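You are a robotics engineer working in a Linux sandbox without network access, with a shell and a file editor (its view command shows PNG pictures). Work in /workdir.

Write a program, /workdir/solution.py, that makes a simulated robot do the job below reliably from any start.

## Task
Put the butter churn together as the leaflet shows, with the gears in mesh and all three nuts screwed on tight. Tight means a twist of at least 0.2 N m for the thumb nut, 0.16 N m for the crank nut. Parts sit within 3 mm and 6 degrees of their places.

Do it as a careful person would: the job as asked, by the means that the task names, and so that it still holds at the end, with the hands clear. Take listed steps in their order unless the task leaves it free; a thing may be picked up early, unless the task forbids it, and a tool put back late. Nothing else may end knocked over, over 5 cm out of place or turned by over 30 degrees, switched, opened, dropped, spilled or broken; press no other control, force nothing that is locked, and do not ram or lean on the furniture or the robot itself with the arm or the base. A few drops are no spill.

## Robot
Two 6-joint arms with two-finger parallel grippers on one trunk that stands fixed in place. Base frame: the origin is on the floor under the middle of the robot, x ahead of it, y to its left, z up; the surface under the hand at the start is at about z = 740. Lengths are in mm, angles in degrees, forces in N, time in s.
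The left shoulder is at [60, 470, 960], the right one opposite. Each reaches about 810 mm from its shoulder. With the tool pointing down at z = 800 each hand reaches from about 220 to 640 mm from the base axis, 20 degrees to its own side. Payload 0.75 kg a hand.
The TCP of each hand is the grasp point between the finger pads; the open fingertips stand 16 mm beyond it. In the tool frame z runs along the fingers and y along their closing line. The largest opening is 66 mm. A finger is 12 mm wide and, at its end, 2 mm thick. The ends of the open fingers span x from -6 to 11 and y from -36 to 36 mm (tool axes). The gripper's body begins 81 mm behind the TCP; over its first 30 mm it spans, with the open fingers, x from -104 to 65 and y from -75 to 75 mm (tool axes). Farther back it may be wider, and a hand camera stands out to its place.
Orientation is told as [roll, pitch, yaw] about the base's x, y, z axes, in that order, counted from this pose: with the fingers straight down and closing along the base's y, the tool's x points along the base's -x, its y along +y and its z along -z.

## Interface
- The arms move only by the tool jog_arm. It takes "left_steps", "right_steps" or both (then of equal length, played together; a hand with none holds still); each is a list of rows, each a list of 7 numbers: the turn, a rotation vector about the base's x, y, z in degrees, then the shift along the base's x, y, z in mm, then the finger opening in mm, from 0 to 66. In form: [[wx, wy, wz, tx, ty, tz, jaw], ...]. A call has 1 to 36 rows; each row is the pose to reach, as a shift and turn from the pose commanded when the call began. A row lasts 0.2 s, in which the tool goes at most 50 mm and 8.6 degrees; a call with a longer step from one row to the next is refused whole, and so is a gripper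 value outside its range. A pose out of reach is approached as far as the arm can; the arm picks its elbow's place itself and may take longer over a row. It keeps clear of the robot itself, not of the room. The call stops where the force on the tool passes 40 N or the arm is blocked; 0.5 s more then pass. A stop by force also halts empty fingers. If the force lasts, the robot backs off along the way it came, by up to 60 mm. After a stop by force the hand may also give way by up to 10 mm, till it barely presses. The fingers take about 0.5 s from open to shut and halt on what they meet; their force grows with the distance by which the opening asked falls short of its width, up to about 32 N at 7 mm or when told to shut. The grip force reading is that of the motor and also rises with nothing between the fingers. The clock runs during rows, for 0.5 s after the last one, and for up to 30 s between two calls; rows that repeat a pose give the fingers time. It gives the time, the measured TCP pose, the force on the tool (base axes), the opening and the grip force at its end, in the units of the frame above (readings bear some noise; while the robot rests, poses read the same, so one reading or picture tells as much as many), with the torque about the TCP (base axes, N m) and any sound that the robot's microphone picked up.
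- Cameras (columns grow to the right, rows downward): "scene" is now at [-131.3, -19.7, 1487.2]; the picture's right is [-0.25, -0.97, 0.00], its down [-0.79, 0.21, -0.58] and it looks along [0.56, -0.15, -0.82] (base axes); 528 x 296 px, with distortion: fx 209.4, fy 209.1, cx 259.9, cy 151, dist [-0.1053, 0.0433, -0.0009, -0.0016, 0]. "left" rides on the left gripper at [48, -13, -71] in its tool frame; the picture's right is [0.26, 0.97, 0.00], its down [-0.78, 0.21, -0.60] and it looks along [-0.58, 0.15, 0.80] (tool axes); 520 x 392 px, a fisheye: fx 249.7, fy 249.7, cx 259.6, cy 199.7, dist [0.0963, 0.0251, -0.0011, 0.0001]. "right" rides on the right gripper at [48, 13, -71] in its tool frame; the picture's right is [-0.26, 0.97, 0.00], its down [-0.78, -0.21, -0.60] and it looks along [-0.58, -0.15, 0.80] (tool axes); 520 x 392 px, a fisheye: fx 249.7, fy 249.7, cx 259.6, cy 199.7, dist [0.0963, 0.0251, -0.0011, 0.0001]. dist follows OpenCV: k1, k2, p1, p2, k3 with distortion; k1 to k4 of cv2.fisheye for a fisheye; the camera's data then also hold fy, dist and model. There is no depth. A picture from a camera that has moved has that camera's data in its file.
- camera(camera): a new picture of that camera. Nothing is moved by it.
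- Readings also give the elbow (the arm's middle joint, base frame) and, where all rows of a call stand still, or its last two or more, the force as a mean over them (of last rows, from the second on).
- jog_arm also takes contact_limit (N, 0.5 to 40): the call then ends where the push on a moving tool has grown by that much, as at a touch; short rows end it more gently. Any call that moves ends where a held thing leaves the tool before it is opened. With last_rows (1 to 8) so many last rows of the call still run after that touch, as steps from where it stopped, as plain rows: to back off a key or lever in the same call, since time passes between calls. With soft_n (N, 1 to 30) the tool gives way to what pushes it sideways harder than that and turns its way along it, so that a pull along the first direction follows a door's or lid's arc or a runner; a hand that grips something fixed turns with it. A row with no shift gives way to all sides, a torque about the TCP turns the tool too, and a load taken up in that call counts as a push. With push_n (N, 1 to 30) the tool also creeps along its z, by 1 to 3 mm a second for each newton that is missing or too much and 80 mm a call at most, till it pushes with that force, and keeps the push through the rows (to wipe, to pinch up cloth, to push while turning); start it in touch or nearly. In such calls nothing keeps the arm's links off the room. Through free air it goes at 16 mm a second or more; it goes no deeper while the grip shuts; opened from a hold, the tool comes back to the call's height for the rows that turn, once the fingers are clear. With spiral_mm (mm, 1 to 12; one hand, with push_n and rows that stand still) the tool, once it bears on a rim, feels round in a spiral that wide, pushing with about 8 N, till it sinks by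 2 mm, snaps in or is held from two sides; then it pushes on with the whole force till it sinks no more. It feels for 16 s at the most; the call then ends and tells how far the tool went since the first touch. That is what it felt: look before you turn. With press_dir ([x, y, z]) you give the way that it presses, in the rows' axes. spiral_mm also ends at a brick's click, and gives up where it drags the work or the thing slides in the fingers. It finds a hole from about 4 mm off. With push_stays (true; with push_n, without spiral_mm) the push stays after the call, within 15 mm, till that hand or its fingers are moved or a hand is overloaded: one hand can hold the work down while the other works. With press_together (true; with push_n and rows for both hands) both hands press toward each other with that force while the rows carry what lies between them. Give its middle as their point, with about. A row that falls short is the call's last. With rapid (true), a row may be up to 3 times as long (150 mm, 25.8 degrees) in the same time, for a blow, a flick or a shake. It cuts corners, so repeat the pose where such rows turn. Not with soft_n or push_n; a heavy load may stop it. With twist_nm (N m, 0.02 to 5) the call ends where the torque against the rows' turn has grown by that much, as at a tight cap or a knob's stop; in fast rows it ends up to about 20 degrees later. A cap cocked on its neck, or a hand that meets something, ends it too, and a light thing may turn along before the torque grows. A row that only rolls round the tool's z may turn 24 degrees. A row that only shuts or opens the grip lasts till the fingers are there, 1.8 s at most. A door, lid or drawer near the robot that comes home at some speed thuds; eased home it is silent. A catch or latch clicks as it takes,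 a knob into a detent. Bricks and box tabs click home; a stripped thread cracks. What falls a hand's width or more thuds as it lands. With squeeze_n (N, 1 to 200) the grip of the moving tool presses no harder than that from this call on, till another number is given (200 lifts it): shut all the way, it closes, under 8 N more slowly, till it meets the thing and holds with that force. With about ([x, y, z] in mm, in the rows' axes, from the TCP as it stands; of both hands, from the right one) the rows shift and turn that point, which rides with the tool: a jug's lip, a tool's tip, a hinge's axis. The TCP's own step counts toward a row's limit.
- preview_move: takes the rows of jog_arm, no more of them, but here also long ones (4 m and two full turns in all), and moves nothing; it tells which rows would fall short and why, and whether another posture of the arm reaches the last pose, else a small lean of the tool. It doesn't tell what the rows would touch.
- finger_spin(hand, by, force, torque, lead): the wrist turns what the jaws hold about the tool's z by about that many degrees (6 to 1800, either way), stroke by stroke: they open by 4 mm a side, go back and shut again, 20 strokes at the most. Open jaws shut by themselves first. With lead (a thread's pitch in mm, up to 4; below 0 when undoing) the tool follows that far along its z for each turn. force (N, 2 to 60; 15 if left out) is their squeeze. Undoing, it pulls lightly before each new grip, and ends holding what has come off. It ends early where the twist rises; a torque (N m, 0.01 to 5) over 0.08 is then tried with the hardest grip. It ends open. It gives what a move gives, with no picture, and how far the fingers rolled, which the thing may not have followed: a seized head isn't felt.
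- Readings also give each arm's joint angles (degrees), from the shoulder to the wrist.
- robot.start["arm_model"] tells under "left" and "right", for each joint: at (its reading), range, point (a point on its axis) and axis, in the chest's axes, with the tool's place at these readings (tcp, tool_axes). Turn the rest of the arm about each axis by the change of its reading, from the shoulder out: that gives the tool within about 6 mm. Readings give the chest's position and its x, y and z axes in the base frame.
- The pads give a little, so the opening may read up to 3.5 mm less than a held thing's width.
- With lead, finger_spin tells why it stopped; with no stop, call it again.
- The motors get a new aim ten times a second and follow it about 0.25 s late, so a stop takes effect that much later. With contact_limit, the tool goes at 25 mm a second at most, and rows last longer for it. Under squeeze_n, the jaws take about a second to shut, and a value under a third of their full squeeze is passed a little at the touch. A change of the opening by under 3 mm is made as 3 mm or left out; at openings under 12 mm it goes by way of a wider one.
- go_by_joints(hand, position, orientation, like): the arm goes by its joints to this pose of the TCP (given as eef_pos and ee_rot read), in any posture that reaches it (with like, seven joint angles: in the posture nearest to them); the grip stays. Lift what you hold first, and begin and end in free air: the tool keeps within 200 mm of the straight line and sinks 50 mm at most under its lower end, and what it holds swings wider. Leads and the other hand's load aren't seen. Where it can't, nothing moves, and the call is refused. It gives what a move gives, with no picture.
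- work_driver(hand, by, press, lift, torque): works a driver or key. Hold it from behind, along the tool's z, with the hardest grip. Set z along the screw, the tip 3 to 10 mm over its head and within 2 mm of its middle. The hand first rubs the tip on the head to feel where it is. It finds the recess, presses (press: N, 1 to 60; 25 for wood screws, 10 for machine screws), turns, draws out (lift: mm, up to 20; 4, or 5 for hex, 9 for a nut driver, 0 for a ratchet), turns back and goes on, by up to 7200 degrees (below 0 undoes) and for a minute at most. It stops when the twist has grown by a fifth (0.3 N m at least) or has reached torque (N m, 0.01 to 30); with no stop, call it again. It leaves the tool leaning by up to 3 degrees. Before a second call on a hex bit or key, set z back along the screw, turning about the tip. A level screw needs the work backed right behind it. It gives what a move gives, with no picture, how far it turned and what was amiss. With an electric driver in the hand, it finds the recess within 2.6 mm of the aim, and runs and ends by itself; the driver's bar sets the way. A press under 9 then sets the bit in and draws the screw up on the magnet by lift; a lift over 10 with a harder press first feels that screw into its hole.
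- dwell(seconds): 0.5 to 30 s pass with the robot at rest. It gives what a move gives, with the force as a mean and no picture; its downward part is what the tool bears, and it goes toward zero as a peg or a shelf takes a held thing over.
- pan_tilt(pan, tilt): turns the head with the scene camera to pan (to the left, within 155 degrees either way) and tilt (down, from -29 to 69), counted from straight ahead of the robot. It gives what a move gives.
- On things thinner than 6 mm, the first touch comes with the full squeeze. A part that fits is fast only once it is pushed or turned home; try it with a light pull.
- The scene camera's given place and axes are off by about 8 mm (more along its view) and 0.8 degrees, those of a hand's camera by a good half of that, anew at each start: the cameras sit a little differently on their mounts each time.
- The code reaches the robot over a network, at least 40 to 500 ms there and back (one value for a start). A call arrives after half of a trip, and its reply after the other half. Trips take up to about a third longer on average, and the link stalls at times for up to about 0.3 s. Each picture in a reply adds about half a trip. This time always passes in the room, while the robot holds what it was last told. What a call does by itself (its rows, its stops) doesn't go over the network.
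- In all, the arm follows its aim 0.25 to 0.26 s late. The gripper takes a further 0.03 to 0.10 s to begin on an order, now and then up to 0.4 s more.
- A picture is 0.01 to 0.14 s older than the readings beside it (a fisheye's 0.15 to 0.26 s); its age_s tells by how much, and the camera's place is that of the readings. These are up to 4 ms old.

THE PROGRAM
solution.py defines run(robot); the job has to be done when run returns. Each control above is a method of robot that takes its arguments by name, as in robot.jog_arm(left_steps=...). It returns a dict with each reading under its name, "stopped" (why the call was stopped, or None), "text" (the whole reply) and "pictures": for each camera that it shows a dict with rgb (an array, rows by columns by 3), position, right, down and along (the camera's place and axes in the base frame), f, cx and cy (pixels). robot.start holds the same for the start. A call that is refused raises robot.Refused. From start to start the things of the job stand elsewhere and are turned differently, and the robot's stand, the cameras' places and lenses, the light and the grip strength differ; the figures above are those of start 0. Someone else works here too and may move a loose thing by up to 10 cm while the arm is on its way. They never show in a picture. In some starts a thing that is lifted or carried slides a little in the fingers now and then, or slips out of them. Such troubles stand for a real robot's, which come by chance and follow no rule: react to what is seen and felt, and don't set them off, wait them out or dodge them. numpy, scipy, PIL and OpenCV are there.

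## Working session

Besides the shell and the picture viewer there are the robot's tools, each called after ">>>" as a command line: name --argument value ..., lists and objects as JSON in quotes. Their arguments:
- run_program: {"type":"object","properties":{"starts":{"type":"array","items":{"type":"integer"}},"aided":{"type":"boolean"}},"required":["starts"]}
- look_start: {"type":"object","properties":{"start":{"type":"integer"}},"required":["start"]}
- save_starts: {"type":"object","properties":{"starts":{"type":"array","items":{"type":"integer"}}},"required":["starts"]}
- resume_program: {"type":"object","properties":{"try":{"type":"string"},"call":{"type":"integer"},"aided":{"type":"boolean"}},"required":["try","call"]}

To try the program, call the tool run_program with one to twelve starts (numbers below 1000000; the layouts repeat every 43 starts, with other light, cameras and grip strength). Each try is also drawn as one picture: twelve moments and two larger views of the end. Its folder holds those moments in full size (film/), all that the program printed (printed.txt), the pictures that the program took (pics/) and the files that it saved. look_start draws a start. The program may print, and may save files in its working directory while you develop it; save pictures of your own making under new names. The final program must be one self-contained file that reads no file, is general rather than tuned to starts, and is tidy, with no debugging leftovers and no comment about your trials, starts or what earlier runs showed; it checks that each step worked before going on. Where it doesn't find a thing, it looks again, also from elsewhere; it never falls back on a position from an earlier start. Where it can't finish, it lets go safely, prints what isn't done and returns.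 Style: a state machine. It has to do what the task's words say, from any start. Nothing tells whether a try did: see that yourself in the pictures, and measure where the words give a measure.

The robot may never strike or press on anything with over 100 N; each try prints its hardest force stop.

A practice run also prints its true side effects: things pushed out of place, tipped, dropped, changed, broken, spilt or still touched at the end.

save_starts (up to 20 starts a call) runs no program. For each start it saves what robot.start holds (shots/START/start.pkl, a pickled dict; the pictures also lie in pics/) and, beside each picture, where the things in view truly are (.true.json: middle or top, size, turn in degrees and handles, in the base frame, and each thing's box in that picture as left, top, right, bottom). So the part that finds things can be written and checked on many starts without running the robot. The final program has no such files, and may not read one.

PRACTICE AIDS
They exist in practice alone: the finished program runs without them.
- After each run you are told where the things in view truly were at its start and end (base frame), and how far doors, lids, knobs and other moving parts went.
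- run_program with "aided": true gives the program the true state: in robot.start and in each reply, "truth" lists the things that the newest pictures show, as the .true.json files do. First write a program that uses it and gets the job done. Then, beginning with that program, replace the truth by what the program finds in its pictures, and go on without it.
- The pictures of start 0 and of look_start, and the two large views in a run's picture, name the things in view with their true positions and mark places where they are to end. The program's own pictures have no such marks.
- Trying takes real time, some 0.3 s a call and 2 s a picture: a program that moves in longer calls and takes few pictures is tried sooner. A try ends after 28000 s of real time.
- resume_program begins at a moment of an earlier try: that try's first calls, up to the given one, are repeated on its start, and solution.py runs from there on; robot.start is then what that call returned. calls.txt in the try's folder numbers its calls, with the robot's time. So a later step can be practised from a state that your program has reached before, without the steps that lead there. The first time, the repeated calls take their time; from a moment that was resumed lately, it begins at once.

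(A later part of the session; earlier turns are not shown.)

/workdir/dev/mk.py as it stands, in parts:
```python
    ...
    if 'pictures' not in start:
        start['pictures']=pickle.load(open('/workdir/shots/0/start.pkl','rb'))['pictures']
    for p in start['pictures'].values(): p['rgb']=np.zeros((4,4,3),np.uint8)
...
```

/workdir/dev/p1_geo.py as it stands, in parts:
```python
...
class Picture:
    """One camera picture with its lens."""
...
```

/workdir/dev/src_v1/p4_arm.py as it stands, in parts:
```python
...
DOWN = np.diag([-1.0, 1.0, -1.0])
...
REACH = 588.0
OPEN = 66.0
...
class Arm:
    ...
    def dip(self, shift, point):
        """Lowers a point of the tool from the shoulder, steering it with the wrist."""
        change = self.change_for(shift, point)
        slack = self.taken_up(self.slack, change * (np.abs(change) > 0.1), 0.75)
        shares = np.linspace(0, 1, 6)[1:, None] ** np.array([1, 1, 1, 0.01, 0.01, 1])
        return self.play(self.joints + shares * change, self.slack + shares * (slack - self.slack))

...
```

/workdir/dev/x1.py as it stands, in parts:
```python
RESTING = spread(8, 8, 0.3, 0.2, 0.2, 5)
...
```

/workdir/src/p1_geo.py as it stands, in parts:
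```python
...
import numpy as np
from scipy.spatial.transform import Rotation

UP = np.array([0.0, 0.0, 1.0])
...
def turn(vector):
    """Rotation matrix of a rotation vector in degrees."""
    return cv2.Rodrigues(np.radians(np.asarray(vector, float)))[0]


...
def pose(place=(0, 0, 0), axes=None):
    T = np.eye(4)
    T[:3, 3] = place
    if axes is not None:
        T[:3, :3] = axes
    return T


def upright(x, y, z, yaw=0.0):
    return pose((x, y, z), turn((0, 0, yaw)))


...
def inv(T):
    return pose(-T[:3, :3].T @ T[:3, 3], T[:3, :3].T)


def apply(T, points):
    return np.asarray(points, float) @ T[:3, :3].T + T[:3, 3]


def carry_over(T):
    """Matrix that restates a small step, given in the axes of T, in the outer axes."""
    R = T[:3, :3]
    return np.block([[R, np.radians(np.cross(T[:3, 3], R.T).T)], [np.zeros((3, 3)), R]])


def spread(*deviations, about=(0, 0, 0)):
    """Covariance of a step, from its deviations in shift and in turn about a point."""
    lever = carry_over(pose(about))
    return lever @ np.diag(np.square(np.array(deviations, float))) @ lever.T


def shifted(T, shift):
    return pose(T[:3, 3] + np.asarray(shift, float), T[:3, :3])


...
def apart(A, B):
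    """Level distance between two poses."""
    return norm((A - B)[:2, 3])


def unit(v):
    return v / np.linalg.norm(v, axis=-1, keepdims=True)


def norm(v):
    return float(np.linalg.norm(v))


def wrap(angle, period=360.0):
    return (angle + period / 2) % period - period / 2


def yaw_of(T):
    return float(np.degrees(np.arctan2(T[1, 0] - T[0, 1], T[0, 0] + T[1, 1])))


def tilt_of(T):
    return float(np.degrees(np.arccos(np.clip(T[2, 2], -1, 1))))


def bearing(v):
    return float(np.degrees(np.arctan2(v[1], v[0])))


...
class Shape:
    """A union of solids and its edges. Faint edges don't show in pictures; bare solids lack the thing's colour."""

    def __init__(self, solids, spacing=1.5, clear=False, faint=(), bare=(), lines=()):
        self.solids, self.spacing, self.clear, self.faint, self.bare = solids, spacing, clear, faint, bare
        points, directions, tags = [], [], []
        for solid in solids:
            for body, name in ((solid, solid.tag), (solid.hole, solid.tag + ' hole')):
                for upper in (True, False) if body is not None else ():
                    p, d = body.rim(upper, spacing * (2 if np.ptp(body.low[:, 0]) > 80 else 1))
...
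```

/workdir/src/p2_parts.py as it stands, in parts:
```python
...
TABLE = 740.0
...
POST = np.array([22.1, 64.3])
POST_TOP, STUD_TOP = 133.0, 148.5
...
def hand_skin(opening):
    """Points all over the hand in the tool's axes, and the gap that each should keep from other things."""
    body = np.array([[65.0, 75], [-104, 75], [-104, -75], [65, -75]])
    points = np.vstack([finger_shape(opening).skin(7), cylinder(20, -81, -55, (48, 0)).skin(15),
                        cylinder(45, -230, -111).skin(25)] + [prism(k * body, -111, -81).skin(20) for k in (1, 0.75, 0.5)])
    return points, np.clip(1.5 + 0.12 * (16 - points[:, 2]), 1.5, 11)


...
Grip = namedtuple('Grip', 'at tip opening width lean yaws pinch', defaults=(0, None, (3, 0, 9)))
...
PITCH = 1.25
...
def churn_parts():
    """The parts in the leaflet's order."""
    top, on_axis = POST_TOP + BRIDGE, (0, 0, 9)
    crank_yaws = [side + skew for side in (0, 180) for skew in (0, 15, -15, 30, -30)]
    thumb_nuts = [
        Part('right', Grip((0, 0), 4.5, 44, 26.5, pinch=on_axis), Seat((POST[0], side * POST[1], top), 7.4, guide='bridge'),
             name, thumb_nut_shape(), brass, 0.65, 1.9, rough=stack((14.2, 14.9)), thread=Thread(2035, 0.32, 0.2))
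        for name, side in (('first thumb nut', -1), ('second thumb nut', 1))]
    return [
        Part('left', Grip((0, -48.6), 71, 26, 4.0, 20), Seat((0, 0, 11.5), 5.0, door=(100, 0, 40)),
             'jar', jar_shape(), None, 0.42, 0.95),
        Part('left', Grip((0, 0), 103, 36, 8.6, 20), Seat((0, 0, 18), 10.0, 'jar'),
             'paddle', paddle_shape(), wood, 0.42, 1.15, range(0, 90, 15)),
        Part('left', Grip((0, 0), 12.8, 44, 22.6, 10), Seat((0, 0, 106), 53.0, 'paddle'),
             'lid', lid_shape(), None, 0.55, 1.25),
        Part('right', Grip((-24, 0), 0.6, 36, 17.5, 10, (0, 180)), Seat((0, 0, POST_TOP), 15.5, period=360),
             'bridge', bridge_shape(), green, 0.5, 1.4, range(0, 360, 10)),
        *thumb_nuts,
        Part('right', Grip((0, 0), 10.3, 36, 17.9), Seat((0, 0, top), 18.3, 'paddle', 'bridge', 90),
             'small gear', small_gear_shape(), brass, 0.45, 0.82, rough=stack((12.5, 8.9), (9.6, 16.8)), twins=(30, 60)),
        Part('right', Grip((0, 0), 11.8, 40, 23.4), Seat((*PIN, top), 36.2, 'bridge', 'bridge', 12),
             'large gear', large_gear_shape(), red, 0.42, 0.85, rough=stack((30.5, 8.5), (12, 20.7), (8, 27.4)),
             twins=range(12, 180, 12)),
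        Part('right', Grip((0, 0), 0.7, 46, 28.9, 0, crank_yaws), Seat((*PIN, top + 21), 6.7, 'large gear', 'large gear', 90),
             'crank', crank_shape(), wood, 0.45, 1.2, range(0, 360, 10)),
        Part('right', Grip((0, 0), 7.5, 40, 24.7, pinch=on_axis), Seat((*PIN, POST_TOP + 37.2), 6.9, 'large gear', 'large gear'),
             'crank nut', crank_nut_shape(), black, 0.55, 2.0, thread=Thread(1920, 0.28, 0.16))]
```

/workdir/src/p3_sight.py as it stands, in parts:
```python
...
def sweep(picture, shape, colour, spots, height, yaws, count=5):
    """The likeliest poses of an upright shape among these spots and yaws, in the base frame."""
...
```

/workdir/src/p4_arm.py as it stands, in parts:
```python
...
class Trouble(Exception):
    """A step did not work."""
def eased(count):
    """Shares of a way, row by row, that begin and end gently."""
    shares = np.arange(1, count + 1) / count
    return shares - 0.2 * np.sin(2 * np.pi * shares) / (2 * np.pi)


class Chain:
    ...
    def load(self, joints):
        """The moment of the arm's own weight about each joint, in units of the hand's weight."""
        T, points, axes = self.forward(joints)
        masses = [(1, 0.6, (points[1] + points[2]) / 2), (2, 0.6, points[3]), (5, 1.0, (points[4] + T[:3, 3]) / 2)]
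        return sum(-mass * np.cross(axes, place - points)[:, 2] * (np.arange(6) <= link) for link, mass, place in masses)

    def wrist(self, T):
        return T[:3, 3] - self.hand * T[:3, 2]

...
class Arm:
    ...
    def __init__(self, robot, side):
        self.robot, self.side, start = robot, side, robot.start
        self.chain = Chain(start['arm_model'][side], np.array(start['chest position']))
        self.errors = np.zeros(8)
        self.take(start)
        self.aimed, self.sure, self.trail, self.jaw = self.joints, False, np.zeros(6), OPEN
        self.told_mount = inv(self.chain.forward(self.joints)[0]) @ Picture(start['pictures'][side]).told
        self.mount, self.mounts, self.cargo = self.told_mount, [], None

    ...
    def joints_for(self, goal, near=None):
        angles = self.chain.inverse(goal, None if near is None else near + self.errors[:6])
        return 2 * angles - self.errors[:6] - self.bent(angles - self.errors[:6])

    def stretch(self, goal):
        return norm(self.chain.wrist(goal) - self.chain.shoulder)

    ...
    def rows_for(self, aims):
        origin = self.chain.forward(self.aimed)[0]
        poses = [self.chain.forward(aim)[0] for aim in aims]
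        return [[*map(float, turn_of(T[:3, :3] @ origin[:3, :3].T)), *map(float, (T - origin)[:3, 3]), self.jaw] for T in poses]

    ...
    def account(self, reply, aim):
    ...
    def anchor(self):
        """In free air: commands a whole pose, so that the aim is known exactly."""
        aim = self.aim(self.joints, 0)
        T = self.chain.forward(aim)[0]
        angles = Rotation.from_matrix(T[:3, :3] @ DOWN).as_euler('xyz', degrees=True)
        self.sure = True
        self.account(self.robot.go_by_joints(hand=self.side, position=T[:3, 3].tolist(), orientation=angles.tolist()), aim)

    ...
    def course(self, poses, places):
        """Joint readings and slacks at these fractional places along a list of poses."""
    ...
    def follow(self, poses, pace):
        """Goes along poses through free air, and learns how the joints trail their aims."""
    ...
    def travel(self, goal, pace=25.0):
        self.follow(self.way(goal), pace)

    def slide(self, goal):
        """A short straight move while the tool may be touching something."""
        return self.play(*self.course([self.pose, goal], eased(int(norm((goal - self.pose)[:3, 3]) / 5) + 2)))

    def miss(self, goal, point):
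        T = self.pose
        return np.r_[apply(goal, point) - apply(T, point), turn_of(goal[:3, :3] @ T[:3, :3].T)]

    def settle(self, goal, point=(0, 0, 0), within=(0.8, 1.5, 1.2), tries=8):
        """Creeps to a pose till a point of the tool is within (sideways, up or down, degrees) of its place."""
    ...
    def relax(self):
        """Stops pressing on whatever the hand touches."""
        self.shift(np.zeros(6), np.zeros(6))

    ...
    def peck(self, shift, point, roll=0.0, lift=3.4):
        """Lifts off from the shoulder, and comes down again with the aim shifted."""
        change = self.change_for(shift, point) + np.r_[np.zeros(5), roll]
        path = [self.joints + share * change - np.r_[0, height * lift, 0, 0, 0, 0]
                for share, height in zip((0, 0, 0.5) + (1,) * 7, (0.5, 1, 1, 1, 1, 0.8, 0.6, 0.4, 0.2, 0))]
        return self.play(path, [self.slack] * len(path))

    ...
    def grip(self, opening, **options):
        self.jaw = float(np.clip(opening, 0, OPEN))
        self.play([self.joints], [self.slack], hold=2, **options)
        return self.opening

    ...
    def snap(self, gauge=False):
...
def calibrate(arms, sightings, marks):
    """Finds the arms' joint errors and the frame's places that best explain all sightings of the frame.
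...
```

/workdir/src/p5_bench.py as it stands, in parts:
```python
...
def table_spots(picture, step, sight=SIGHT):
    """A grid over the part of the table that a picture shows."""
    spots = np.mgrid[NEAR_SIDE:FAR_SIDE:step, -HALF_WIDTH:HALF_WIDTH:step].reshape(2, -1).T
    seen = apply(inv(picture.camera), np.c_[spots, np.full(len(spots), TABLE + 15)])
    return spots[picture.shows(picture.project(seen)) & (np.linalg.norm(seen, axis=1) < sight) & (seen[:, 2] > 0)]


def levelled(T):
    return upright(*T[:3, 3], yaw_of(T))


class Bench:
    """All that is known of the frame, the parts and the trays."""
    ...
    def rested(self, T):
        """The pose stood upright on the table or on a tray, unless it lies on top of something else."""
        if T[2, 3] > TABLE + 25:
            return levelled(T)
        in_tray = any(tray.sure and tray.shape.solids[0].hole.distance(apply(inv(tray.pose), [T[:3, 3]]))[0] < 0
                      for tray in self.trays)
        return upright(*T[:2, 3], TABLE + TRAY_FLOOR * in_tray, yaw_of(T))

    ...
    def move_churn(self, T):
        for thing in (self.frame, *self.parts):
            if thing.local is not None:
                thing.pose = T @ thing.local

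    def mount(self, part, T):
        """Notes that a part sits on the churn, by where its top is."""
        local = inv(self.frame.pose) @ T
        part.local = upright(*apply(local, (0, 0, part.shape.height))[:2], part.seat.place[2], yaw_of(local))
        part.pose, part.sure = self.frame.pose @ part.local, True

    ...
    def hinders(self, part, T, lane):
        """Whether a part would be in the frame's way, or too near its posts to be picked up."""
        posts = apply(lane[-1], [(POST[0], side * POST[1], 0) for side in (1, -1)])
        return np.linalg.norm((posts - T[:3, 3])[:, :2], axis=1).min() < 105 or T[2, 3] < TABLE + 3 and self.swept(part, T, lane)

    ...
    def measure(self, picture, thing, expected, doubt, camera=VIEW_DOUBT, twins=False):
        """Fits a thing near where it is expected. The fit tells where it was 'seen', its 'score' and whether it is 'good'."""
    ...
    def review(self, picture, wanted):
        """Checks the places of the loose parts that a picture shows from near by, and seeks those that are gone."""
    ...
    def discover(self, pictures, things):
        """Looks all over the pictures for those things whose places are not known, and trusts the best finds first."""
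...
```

```bash
cd /workdir; cat > src/p6_hand.py <<'E'
# ---------------------------------------------------------------- a hand at work

CLEAR = 10.0
BACK_OFF = 70.0
LIFT = 40.0
SEATED = 3.0
STROKE = 158.0
FINGERTIP = 16.2

Grasp = namedtuple('Grasp', 'cost thing grip tool')


def backed(T, distance):
    return T @ pose((0, 0, -distance))


def raised(T, height):
    return shifted(T, height * UP)


def grasp_pose(thing, grip, yaw, lean):
    """The tool's pose in the axes of the thing that it pinches."""
    axes = turn((0, 0, yaw)) @ turn((0, -lean, 0)) @ DOWN
    point = np.r_[grip.at, grip.tip + (FINGERTIP - grip.pinch[2]) * np.cos(np.radians(lean)) + 5.5 * np.sin(np.radians(lean))]
    return pose(turn((0, 0, yaw * thing.round)) @ point - axes @ grip.pinch, axes)


class Hand(Arm):
    """An arm that knows the bench and handles its things."""

    def __init__(self, robot, side, bench):
        super().__init__(robot, side)
        self.bench, self.sign = bench, np.sign(self.chain.shoulder[1])

    # -- getting about

    def room(self, T, opening, without=None):
        points, margins = hand_skin(round(opening))
        return self.bench.gap(apply(T, points), margins, without)

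    def within_reach(self, T):
        """The pose, drawn toward the shoulder if need be."""
        out = self.chain.wrist(T) - self.chain.shoulder
        excess = norm(out[:2]) - np.sqrt(max(REACH ** 2 - out[2] ** 2, 0))
        return shifted(T, -max(excess, 0) * unit(out * (1, 1, 0)))

    def cleared(self, T):
        """The pose, raised till the hand and its load are well clear of all things."""
        for height in range(0, 300, 6):
            U = self.within_reach(raised(T, height))
            if self.room(U, max(self.jaw, self.opening)) >= CLEAR and (
                    self.cargo is None or self.bench.gap(apply(U @ self.cargo.held, self.cargo.skin)) >= CLEAR):
                break
        return U

    def go(self, goal):
        """Goes to a pose, over whatever is in the way."""
        if not self.sure:
            self.anchor()
        way = self.way(goal)
        lifts = maximum_filter1d([(self.cleared(T) - T)[2, 3] for T in way], 5)
        lifts = np.minimum(np.maximum.accumulate(lifts), np.maximum.accumulate(lifts[::-1])[::-1])
        path = [self.within_reach(raised(T, lift)) if lift > 0 else T for T, lift in zip(way, lifts)]
        if lifts[0] > 0:
            self.travel(path[0], 20)
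        self.follow(path, 35 if self.cargo is None else 25)
        if lifts[-1] > 0:
            self.travel(goal, 15)

    def park(self):
        place = np.array([330, self.sign * 380, 1010.0])
        if norm(self.pose[:3, 3] - place) > 25:
            self.jaw = OPEN
            self.go(pose(place, self.axes(place, 0, -self.sign * 20)))

    def view(self, place, distance, lean=0, roll=0, gauge=False):
        """A picture with this place in the part of it that the fingers leave free."""
        offset = np.array([48, 0, -71]) + distance * np.array([-0.31, 0, 0.95])
        for lean in range(lean, 46):
            axes = self.axes(place, lean, roll)
            T = pose(place - axes @ offset, axes)
            if self.stretch(T) < REACH - 8:
                break
        self.jaw = OPEN
        self.go(self.cleared(T))
        return self.snap(gauge)

    def strain(self, poses, opening, without=None, roll=0.0):
        """How awkward it is to work through these poses: infinite where they are out of reach or blocked."""
        if max(map(self.stretch, poses)) > REACH - 2:
            return np.inf
        joints = self.joints_for(poses[0])
        room = min(self.room(T, opening, without) for T in poses)
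        if room < -2 or np.abs(joints - self.chain.limits.mean(1)).__gt__(np.ptp(self.chain.limits, axis=1) / 2 - 8).any():
            return np.inf
        points = apply(poses[0], hand_skin(round(opening))[0])
        beyond = (points[:, 0] - 0.58 * (points[:, 2] - TABLE)).max() - 645
        return abs(joints[5] - roll) / 60 + 0.8 * max(6 - room, 0) + np.clip(beyond / 15, 0, 2)

    # -- taking

    def best_grasp(self, thing, grip):
        heading = bearing(thing.pose[:3, 3] - self.chain.shoulder) - yaw_of(thing.pose)
        best = Grasp(np.inf, thing, grip, None)
        for lean, yaw in itertools.product(range(grip.lean, 39, 3), grip.yaws or heading + np.arange(-150, 151, 15)):
            cost = (lean - grip.lean) / 10 + 3 * (lean > 0 and not any(grip.pinch[:2]))
            if cost < best.cost:
                tool = grasp_pose(thing, grip, yaw, lean)
                T = thing.pose @ tool
                cost += self.strain([T, backed(T, BACK_OFF / 2), backed(T, BACK_OFF), raised(T, LIFT)], grip.opening, thing)
                best = min(best, Grasp(cost, thing, grip, tool), key=lambda grasp: grasp.cost)
        return best

    def reach_for(self, grasp):
        """Brings the open fingers around a thing, looking twice on the way."""
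        thing, self.jaw = grasp.thing, grasp.grip.opening
        self.go(backed(thing.pose @ grasp.tool, BACK_OFF))
        for doubt, distance, pace in ((RESTING, 28, 20), (KNOWN, 5, 10)):
            fit = self.bench.measure(self.snap(), thing, levelled(thing.pose), doubt)
            if not fit.good:
                thing.sure = False
                raise Trouble(f'the {thing.name} is not where it was')
            thing.pose = fit.seen
            self.travel(backed(thing.pose @ grasp.tool, distance), pace)
        self.settle(thing.pose @ grasp.tool, grasp.grip.pinch, (0.6, 0.8, 1))

    def clasp(self, name, width):
        if abs(self.grip(0) - width) > 2.8:
            raise Trouble(f'the fingers closed to {self.opening:.0f} mm, not on the {name}')

    def take(self, grasp):
        part = grasp.thing
        self.reach_for(grasp)
        self.clasp(part.name, part.grip.width)
        held = inv(self.pose) @ part.pose
        part.held = part.grasped = shifted(held, (0, -apply(held @ grasp.tool, part.grip.pinch)[1], 0))
        self.cargo = part
        self.travel(raised(self.pose, LIFT), 12)
        self.check_hold(self.snap(), twins=True)

    def check_hold(self, picture, twins=False):
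        """Sees how the load lies in the fingers, where it may have slid."""
        part = self.cargo
        fits = []
        for slack in (1, 3):
            lever = carry_over(inv(part.grasped))
            doubt = lever @ spread(1.5 * slack, 1, 1.5 * slack, 1.5, 2.5 * slack, 2.5, about=part.grip.pinch) @ lever.T
            fits.append(self.bench.measure(picture, part, picture.tool @ part.grasped, doubt, VIEW_DOUBT / 100, twins))
        slid = fits[1].support > fits[0].support + 0.06
        if fits[slid].good:
            part.held = inv(picture.tool) @ fits[slid].seen
            part.grasped = part.held if slid or twins else part.grasped
        part.pose = picture.tool @ part.held

    def release(self, opening):
        """Lets go and draws the fingers back."""
        if self.cargo is not None:
            self.cargo.pose, self.cargo.held, self.cargo = self.pose @ self.cargo.held, None, None
        self.relax()
        self.grip(opening)
        self.travel(self.within_reach(backed(self.pose, 55)), 15)

    # -- putting down

    def holding(self, T):
        """The tool's pose that holds the load at T."""
        return T @ inv(self.cargo.held)

    def gap_to(self, T):
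        """The shift and turn that would bring the load to T."""
        return self.miss(self.holding(T), self.cargo.held[:3, 3])

    def free_spot(self, taker, lane):
        """The nearest pose for the load that leaves room around it, and that the taker reaches with ease."""
        part, now = self.cargo, self.pose @ self.cargo.held
        spots = np.mgrid[240:500:20, -380:390:20].reshape(2, -1).T
        for spot in sorted(spots, key=lambda spot: norm(spot - now[:2, 3])):
            swing = bearing(spot - self.chain.shoulder[:2]) - bearing(now[:3, 3] - self.chain.shoulder)
            T = self.bench.rested(upright(*spot, TABLE, yaw_of(now) + swing))
            easy = taker.stretch(pose(apply(T, (0, 0, part.grip.tip + 90)), taker.axes(T[:3, 3], part.grip.lean))) < REACH - 25
            if easy and self.bench.gap(apply(T, part.skin)) > 25 and not self.bench.hinders(part, T, lane):
                if self.strain([self.holding(raised(T, height)) for height in (0, LIFT)], part.grip.opening) < 4:
                    return T
        raise Trouble(f'there is no room to put the {part.name} down')

    def set_down(self, T):
        part = self.cargo
        self.go(self.holding(raised(T, 25)))
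        self.check_hold(self.snap())
        self.travel(self.holding(raised(T, 6)), 10)
        for _ in range(4):
            before = self.gap_to(T)[2]
            self.dip((0, 0, min(before, 0) - 3), part.held[:3, 3])
            if self.gap_to(T)[2] < before + 1:
                break
        self.release(part.grip.opening)
        part.pose = self.bench.rested(part.pose)

    # -- putting on

    def see_churn(self, picture, guide):
        """Brings the churn's place up to date by one of its parts; tells whether that was there."""
        guide = self.bench.named[guide]
        for doubt in (KNOWN, RESTING):
            fit = self.bench.measure(picture, guide, levelled(guide.pose), doubt)
            if fit.good:
                self.bench.move_churn(fit.seen @ inv(guide.local))
                break
        return fit.good

    def watch(self):
        picture = self.snap()
        self.check_hold(picture)
        return self.see_churn(picture, self.cargo.seat.guide)

    def best_seat(self):
        """The load's pose in the frame that this hand reaches most easily, or None if it is held badly for that."""
        part = self.cargo
        if part.thread and (tilt_of(pose(axes=DOWN) @ part.held) > 4.5 or norm(part.held[:2, 3]) > 2.0):
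            return None
        seats = self.bench.seats(part)
        strains = [self.strain([self.holding(raised(self.bench.frame.pose @ seat, height)) for height in (0, part.seat.entry + 30)],
                               part.grip.opening, roll=-110 if part.thread else 0) for seat in seats]
        return seats[np.argmin(strains)] if min(strains) < np.inf else None

    def hover(self, seat):
        """Brings the load to just above where it meets its seat."""
        part, frame = self.cargo, self.bench.frame

        def above(height):
            return self.holding(raised(frame.pose @ seat, part.seat.entry + height))
        door = self.holding(shifted(frame.pose @ seat, frame.pose[:3, :3] @ part.seat.door)) if part.seat.door else above(24)
        self.go(self.cleared(door))
        if not (self.watch() or self.watch()):
            frame.sure = False
            raise Trouble('the churn is not where it was')
        top = above(20 if part.seat.door else (self.pose - above(0))[2, 3])
        self.travel(top, 15)
        self.settle(top, part.held[:3, 3], (1.5, 3, 1.5), 3)
        self.watch()
        self.travel(above(10), 15)
        self.settle(above(6), part.held[:3, 3], (1.2, 2.5, 1.2), 4)
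        self.watch()

    def feel_about(self, seat, attempt):
        """Lifts the load off what it has met, and comes down a little to one side."""
        if attempt % 3 == 0:
            self.watch()
        gap = self.gap_to(self.bench.frame.pose @ seat)
        aside = turn((0, 0, 137.5 * attempt)) @ (0.7 * np.sqrt(max(attempt - 2, 0)), 0, 0)
        twist = bool(self.cargo.seat.period) * (gap[5] + (0, 0, 3, -3, 6, -6)[attempt % 6])
        self.peck((0.8 * (gap[:3] + aside)) * (1, 1, 0), self.cargo.held[:3, 3], -twist * self.chain.sense)

    def lower(self, seat):
        """Feels the load onto what it goes on, and down till it sits."""
        part, attempts = self.cargo, 0
        aim = height = -self.gap_to(self.bench.frame.pose @ seat)[2]
        while height > SEATED or (height < aim + 1.5 and height > -SEATED):
            gap = self.gap_to(self.bench.frame.pose @ seat)
            if height > aim + 3.5:
                if attempts == 18:
                    raise Trouble(f'the {part.name} stays {height:.0f} mm above its seat')
                self.feel_about(seat, attempts)
                attempts += 1
            elif 14 < height < part.seat.entry - 2:
                aim = max(height - 14, 6)
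                centre = self.gap_to(self.bench.frame.pose @ pose(part.seat.place, seat[:3, :3]))[:2]
                self.slide(shifted(self.pose, np.r_[0.5 * (centre - np.clip(centre, -1.5, 1.5)), aim - height]))
            else:
                aim = min(max(height - 12, -4), part.seat.entry - 6, height - 3)
                self.dip(np.r_[gap[:2] * (height > part.seat.entry), aim - height], part.held[:3, 3])
            height = -self.gap_to(self.bench.frame.pose @ seat)[2]

    # -- screwing

    def start_thread(self, seat):
        """Stands the nut on its stud and gives it a first turn, which has to draw it down."""
        nut = self.cargo
        self.dip(self.gap_to(raised(self.bench.frame.pose @ seat, nut.seat.entry - 5))[:3], nut.held[:3, 3])
        for attempt in range(7):
            self.watch()
            gap = self.gap_to(raised(self.bench.frame.pose @ seat, nut.seat.entry))
            if norm(gap[:2]) < 1.0 + 0.1 * attempt and abs(gap[2]) < SEATED:
                break
            self.peck(0.8 * gap[:3] * (1, 1, 0), nut.held[:3, 3])
        before, angle = self.pose, self.joints[5]
        self.roll(STROKE - angle, 12, twist_nm=0.15)
        nut.turned = self.joints[5] - angle
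        if self.reply['stopped'] or (before - self.pose)[2, 3] < 0.45 * PITCH * nut.turned / 360:
            raise Trouble(f'the thread of the {nut.name} did not take')
        self.bench.mount(nut, self.pose @ nut.held)
        nut.held, self.cargo = None, None

    def around(self, nut, height=0.0):
        """The tool's pose, rolled as it is now, that pinches a nut on its stud."""
        height += PITCH * max(nut.thread.turn - nut.turned, 0) / 360 + nut.grip.tip + 1 + FINGERTIP
        return nut.pose @ upright(0, 0, height, yaw_of(inv(nut.pose) @ self.pose @ pose(axes=DOWN))) @ pose(axes=DOWN)

    def regrip(self, nut):
        self.relax()
        self.grip(nut.grip.opening - 4)
        self.settle(self.around(nut), nut.grip.pinch, (2, 2.5, 3))
        self.roll(-STROKE - self.joints[5], 23)
        self.settle(self.around(nut), nut.grip.pinch, (1, 1.5, 1.5))
        self.clasp(nut.name, nut.grip.width)

    def run_down(self, nut):
        """Turns a nut stroke by stroke till it bears; gives the twist that the wrist reads while it turns freely."""
        idle = [0.13]
        while nut.turned < nut.thread.turn + 900:
            if self.joints[5] > STROKE - 25 or self.jaw > 0:
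                self.regrip(nut)
            angle, free = self.joints[5], nut.thread.turn - 150 - nut.turned
            if free > 20:
                self.roll(min(STROKE - 12 - angle, free), 16, twist_nm=0.15)
            else:
                self.roll(min(STROKE - 12 - angle, 170), 5, twist_nm=0.12)
            nut.turned += self.joints[5] - angle
            if self.reply['stopped']:
                return float(np.median(idle))
            idle.append(-self.twist)
        raise Trouble(f'the {nut.name} turns without end')

    def tighten(self, nut):
        idle, most = self.run_down(nut), 0.0
        for _ in range(14):
            self.roll(2.0)
            most = max(most, -self.twist - idle)
            if most > nut.thread.twist or self.joints[5] > self.chain.limits[5, 1] - 3:
                break
        self.release(nut.grip.opening - 4)
        if most < nut.thread.needed + 0.04:
            raise Trouble(f'the {nut.name} is not tight yet')
E
cat > src/p7_job.py <<'E'
# ---------------------------------------------------------------- the job

PATIENCE = 6
FRAME_VIEWS = [(317, 0, 0, 5.0), (283, 30, 0, 2.0), (254, 5, 55, 1.5), (254, 5, -55, 1.5)]
SURVEYS = [[(550, 190, 0), (550, 400, 0), (330, 300, 0)], [(380, 50, -40), (620, 300, 40), (450, 470, -40), (260, 420, 40)]]


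class Job:
    """The state machine: each state is a method that gives the next one."""

    def __init__(self, robot):
        self.robot, self.bench = robot, Bench()
        self.hands = {side: Hand(robot, side, self.bench) for side in ('left', 'right')}
        self.hand, self.part = None, None
        self.sightings, self.marks, self.setbacks = [], [], Counter()
        self.surveyed = False

    def run(self):
        state = self.start
        while state is not None:
            try:
                state = state()
            except (Trouble, self.robot.Refused) as trouble:
                print(f'{state.__name__}: {trouble}')
                self.setbacks[self.part] += 1
                if state == self.give_up:
                    state = self.let_go
                elif state == self.let_go:
                    state = self.report
                else:
                    state = self.recover if self.setbacks[self.part] <= PATIENCE else self.give_up

    def use(self, side):
        """Makes one hand the working one, with the other out of its way."""
        for hand in self.hands.values():
            if hand.side != side:
                hand.park()
        self.hand = self.hands[side]
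        return self.hand

    def drawn_in(self):
        frame = self.bench.frame
        return apart(frame.pose, self.bench.lane()[-1]) < 25 or any(part.local is not None for part in self.bench.parts)

    def frame_from_above(self):
        """The frame's pose as the head's camera shows it."""
        frame = self.bench.frame
        for pan, tilt in ((0, 48), (25, 55), (-25, 55)):
            self.robot.pan_tilt(pan=pan, tilt=tilt)
            picture = Picture(self.robot.camera(camera='scene')['pictures']['scene'])
            picture.camera = picture.told
            for merit, T in sweep(picture, frame.shape, green, table_spots(picture, 6.0, 1200), TABLE, frame.yaws, 1):
                if merit > 0.45:
                    return upright(*T[:3, 3], wrap(yaw_of(T), 180))
        raise Trouble('the frame is not to be seen')

    def study_frame(self, hand, sightings, marks):
        """Looks at the frame from several sides, and after each picture works out the arms' errors anew."""
        frame, count = self.bench.frame, 0
        for distance, lean, roll, _ in FRAME_VIEWS:
            picture = hand.view(apply(frame.pose, (0, 0, 50)), distance, lean, roll, gauge=True)
            doubt = FRAME_VIEWS[count][3]
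            fit = self.bench.measure(picture, frame, frame.pose, spread(8, 8, 0.3, 0.2, 0.2, 5),
                                     spread(*[3 * doubt] * 3, *[doubt] * 3), twins=not sightings)
            if fit.support > 0.5:
                count += 1
                sightings.append((hand, picture.joints, fit, len(marks) - 1))
                marks[-1][2] = yaw_of(fit.seen)
                marks[:] = calibrate(list(self.hands.values()), sightings, marks)
                self.bench.move_churn(upright(*marks[-1][:2], TABLE, marks[-1][2]))
        return count

    def move_together(self, goals):
        count = int(max(apart(hand.pose, goal) for hand, goal in goals.items()) / 10) + 2
        aims = {hand: [hand.aim(*row) for row in zip(*hand.course([hand.pose, goal], eased(count)))] for hand, goal in goals.items()}
        reply = self.robot.jog_arm(**{hand.side + '_steps': hand.rows_for(rows) for hand, rows in aims.items()})
        for hand, rows in aims.items():
            hand.account(reply, rows[-1])
        if reply['stopped']:
            raise Trouble(f'the frame does not come along: {reply["stopped"]}')

    # -- states

    def start(self):
        for hand in self.hands.values():
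            hand.park()
        return self.choose

    def choose(self):
        bench = self.bench
        self.part = next((part for part in bench.parts if not part.done), None)
        if self.part is None:
            return self.finish
        if not bench.frame.sure:
            return self.locate
        if not self.surveyed or self.part.pose is None:
            return self.survey
        if not self.drawn_in():
            lane = bench.lane()
            self.part = next((part for part in bench.loose() if part.pose is not None and bench.hinders(part, part.pose, lane)), None)
            return self.draw_in if self.part is None else self.find
        if self.part.local is not None:
            return self.resume if self.part.thread else self.inspect
        return self.aim

    def locate(self):
        """Finds the frame, and by it the arms' own errors."""
        self.use(None) if False else [hand.park() for hand in self.hands.values()]
        first = self.frame_from_above()
        self.bench.move_churn(first)
        sightings, marks = list(self.sightings), [*self.marks, np.r_[first[:2, 3], yaw_of(first)]]
        counts = []
        for hand in self.hands.values():
            counts.append(self.study_frame(hand, sightings, marks))
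            hand.park()
        if min(counts) < 2 or apart(self.frame_from_above(), first) > 15:
            calibrate(list(self.hands.values()), self.sightings, self.marks)
            raise Trouble('the frame was not seen in one place throughout')
        self.sightings, self.marks, self.bench.frame.sure = sightings, marks, True
        return self.choose

    def survey(self):
        """Looks over the whole table for the loose parts and the trays."""
        loose = self.bench.loose()
        for part in loose:
            part.sure = False
        for places in SURVEYS:
            pictures = []
            for hand in self.hands.values():
                self.use(hand.side)
                pictures += [hand.view((x, hand.sign * y, TABLE), 330, roll=hand.sign * roll) for x, y, roll in places]
            self.bench.discover(pictures, [*self.bench.trays, *loose])
            if all(part.sure for part in loose):
                break
        self.surveyed = True
        for part in loose:
            part.pose = part.pose if part.sure else None
        if self.part.pose is None:
            raise Trouble(f'the {self.part.name} is not to be seen')
        return self.choose

    def draw_in(self):
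        """Slides the frame by its posts to where both hands reach it from above."""
        frame, lane = self.bench.frame, self.bench.lane()
        posts = sorted((POST, POST * (1, -1)), key=lambda post: -apply(frame.pose, (*post, 0))[1])
        for hand, post in zip(self.hands.values(), posts):
            grasp = hand.best_grasp(frame, Grip(post, 75, 46, 11.0, 32))
            if grasp.tool is None:
                raise Trouble(f'the {hand.side} hand cannot reach the frame')
            hand.reach_for(grasp)
        frame.sure = False
        for hand in self.hands.values():
            hand.clasp('post', 11.0)
        holds = {hand: inv(upright(*frame.pose[:2, 3], TABLE, yaw_of(frame.pose))) @ hand.pose for hand in self.hands.values()}
        for T in lane:
            self.move_together({hand: shifted(T, (-6, 0, 0)) @ hold for hand, hold in holds.items()})
            self.bench.move_churn(T)
        for hand in self.hands.values():
            hand.grip(46)
        for hand in self.hands.values():
            hand.release(46)
        return self.choose

    def aim(self):
        """Sees, with an empty hand, just how the things sit that the next part has to fit."""
        bench, seat = self.bench, self.part.seat
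        names = {seat.on, seat.guide} | ({'small gear'} if self.part.name == 'large gear' else set())
        mates = [part for part in bench.parts if part.name in names]
        if mates:
            hand = self.use(self.part.side)
            picture = hand.view(apply(bench.frame.pose, (*seat.place[:2], STUD_TOP)), 140)
            if not hand.see_churn(picture, 'frame') and not hand.see_churn(picture, seat.guide):
                bench.frame.sure = False
                raise Trouble('the churn is not where it was')
            for mate in mates:
                loosely = spread(1.5, 1.5, 1, 1.5, 1.5, 12) if mate.name == 'paddle' else spread(1.5, 1.5, 1, 0.3, 0.3, 3)
                fit = bench.measure(picture, mate, mate.pose, loosely, twins=True)
                if fit.good:
                    bench.mount(mate, fit.seen)
        return self.find

    def find(self):
        """Looks at the part and its neighbours from above, and round about if it is gone."""
        part = self.part
        hand = self.use(part.side)
        for distance, roll in ((250, 0), (330, 50), (330, -50)):
            if part.pose is not None:
                place = apply(part.pose, part.shape.heart)
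            self.bench.review(hand.view(place, distance, roll=roll), part)
            if part.sure:
                return self.pick
        part.pose = None
        raise Trouble(f'the {part.name} is gone from its place')

    def pick(self):
        part = self.part
        for side in sorted(self.hands, key=lambda side: side != part.side):
            grasp = self.hands[side].best_grasp(part, part.grip)
            if grasp.tool is not None:
                part.misses.append(part.pose)
                self.use(side).take(grasp)
                part.misses.pop()
                return self.put_on if self.drawn_in() else self.set_aside
        raise Trouble(f'no hand can take the {part.name} where it is')

    def set_aside(self):
        """Puts the part down where it is in nobody's way and easy to take."""
        self.hand.set_down(self.hand.free_spot(self.hands[self.part.side], self.bench.lane()))
        return self.choose

    def put_on(self):
        hand, part = self.hand, self.part
        seat = hand.best_seat() if hand.side == part.side else None
        if seat is None:
            self.setbacks[part] += 0.5
            return self.set_aside
        hand.hover(seat)
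        if part.thread:
            hand.start_thread(seat)
            return self.screw
        hand.lower(seat)
        hand.release(part.grip.opening - 2)
        self.bench.mount(part, part.pose)
        return self.inspect

    def resume(self):
        """Brings the fingers back around a nut that is on its stud."""
        hand, nut = self.use(self.part.side), self.part
        if not hand.see_churn(hand.view(apply(nut.pose, nut.shape.heart), 140), nut.seat.guide):
            self.bench.frame.sure = False
            raise Trouble('the churn is not where it was')
        hand.jaw = nut.grip.opening - 4
        hand.go(hand.around(nut, 30))
        hand.travel(hand.around(nut, 3), 10)
        return self.screw

    def screw(self):
        self.hand.tighten(self.part)
        return self.inspect

    def inspect(self):
        """Checks that the part sits in its place."""
        hand, part, bench = self.use(self.part.side), self.part, self.bench
        for roll in (None, 40, -40):
            picture = hand.snap() if roll is None else hand.view(apply(part.pose, part.shape.heart), 170, roll=roll)
            hand.see_churn(picture, part.seat.guide)
            fit = bench.measure(picture, part, part.pose, spread(2, 2, 3, 1.5, 1.5, 3))
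            error = apply(inv(bench.frame.pose), fit.seen[:3, 3]) - part.seat.place
            if fit.good and norm(error[:2]) < 5 and abs(error[2]) < 4:
                bench.mount(part, fit.seen)
                part.done = True
                return self.choose
        part.local, part.pose, part.sure = None, fit.seen, fit.good
        raise Trouble(f'the {part.name} does not sit in its place')

    def recover(self):
        """Gets both hands into free air after a setback."""
        for hand in self.hands.values():
            if hand.dropped:
                part, hand.cargo = hand.cargo, None
                part.pose, part.held, part.sure = upright(*apply(hand.pose, part.held[:3, 3])[:2], TABLE), None, False
            if hand.cargo is None and hand.jaw == 0:
                hand.release(min(hand.opening + 20, OPEN))
            clear = hand.cleared(raised(hand.pose, 10))
            hand.slide(clear)
        if self.hand is not None and self.hand.cargo is not None:
            return self.put_on if self.bench.frame.sure and self.drawn_in() and self.setbacks[self.part] % 2 else self.set_aside
        return self.choose

    def give_up(self):
        if self.hand is not None and self.hand.cargo is not None and not self.hand.dropped:
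            self.hand.slide(self.hand.cleared(self.hand.pose))
            self.set_aside()
        return self.let_go

    def let_go(self):
        for hand in self.hands.values():
            if hand.jaw == 0:
                hand.release(min(hand.opening + 20, OPEN))
        return self.finish()

    def finish(self):
        for hand in self.hands.values():
            hand.park()
        return self.report

    def report(self):
        missing = [part.name for part in self.bench.parts if not part.done]
        print('Not in place: ' + ', '.join(missing) + '.' if missing else 'The churn is put together.')


def run(robot):
    Job(robot).run()
E
python3 - <<'E'
s=open('/workdir/src/p1_geo.py').read()
s=s.replace("from scipy.spatial","from scipy.ndimage import maximum_filter1d\nfrom scipy.spatial")
open('/workdir/src/p1_geo.py','w').write(s)
s=open('/workdir/src/p6_hand.py').read()
s=s.replace("""        if room < -2 or np.abs(joints - self.chain.limits.mean(1)).__gt__(np.ptp(self.chain.limits, axis=1) / 2 - 8).any():
""","""        if room < -2 or (joints < self.chain.limits[:, 0] + 8).any() or (joints > self.chain.limits[:, 1] - 8).any():
""")
open('/workdir/src/p6_hand.py','w').write(s)
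s=open('/workdir/src/p7_job.py').read()
s=s.replace("""        self.use(None) if False else [hand.park() for hand in self.hands.values()]
""","""        self.park()
""").replace("""    def start(self):
        for hand in self.hands.values():
            hand.park()
""","""    def start(self):
        self.park()
""").replace("""    def finish(self):
        for hand in self.hands.values():
            hand.park()
""","""    def finish(self):
        self.park()
""").replace('''    def use(self, side):
        """Makes one hand the working one, with the other out of its way."""
        for hand in self.hands.values():
            if hand.side != side:
                hand.park()
''','''    def park(self, but=None):
        for hand in self.hands.values():
            if hand.side != but:
                hand.park()

    def use(self, side):
        """Makes one hand the working one, with the other out of its way."""
        self.park(but=side)
''')
open('/workdir/src/p7_job.py','w').write(s)
import pickle,numpy as np
d=pickle.load(open('/workdir/shots/0/start.pkl','rb'))
for k in d['arm_model']: print(k,d['arm_model'][k]['range'],d['arm_model'][k]['axis'])
E
grep -n "camera\|Refused" /workdir/runs/023*/calls.txt | head -3; ls /workdir/runs | tail -8; ls /workdir/runs/023*/ | head -20
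```

```text
left [[-175.0, 175.0], [-104.0, 70.0], [0.0, 0.0], [2.0, 178.0], [-175.0, 175.0], [-105.0, 126.0], [-175.0, 175.0]] [[0.0, 0.0, -1.0], [0.8361, 0.5487, 0.0], [0.0, 0.0, 0.0], [0.8361, 0.5487, 0.0], [-0.5487, 0.8361, -0.0001], [0.8361, 0.5487, -0.0004], [0.0142, -0.021, 0.9997]]
right [[-175.0, 175.0], [-104.0, 70.0], [0.0, 0.0], [2.0, 178.0], [-175.0, 175.0], [-105.0, 126.0], [-175.0, 175.0]] [[0.0, 0.0, 1.0], [-0.5598, 0.8286, 0.0], [0.0, 0.0, 0.0], [-0.5598, 0.8286, 0.0], [0.8252, 0.5575, -0.0906], [-0.5597, 0.8287, 0.0016], [-0.0177, -0.01, -0.9998]]
4:4 10.6 s camera
6:6 14.1 s camera
8:8 18.2 s camera
022_start0
023_start0
024_start1
024_start15
024_start3
024_start43
024_start7
024_start8
calls.txt
film
film.png
log.pkl
out.txt
pics
printed.txt
solution.py
```

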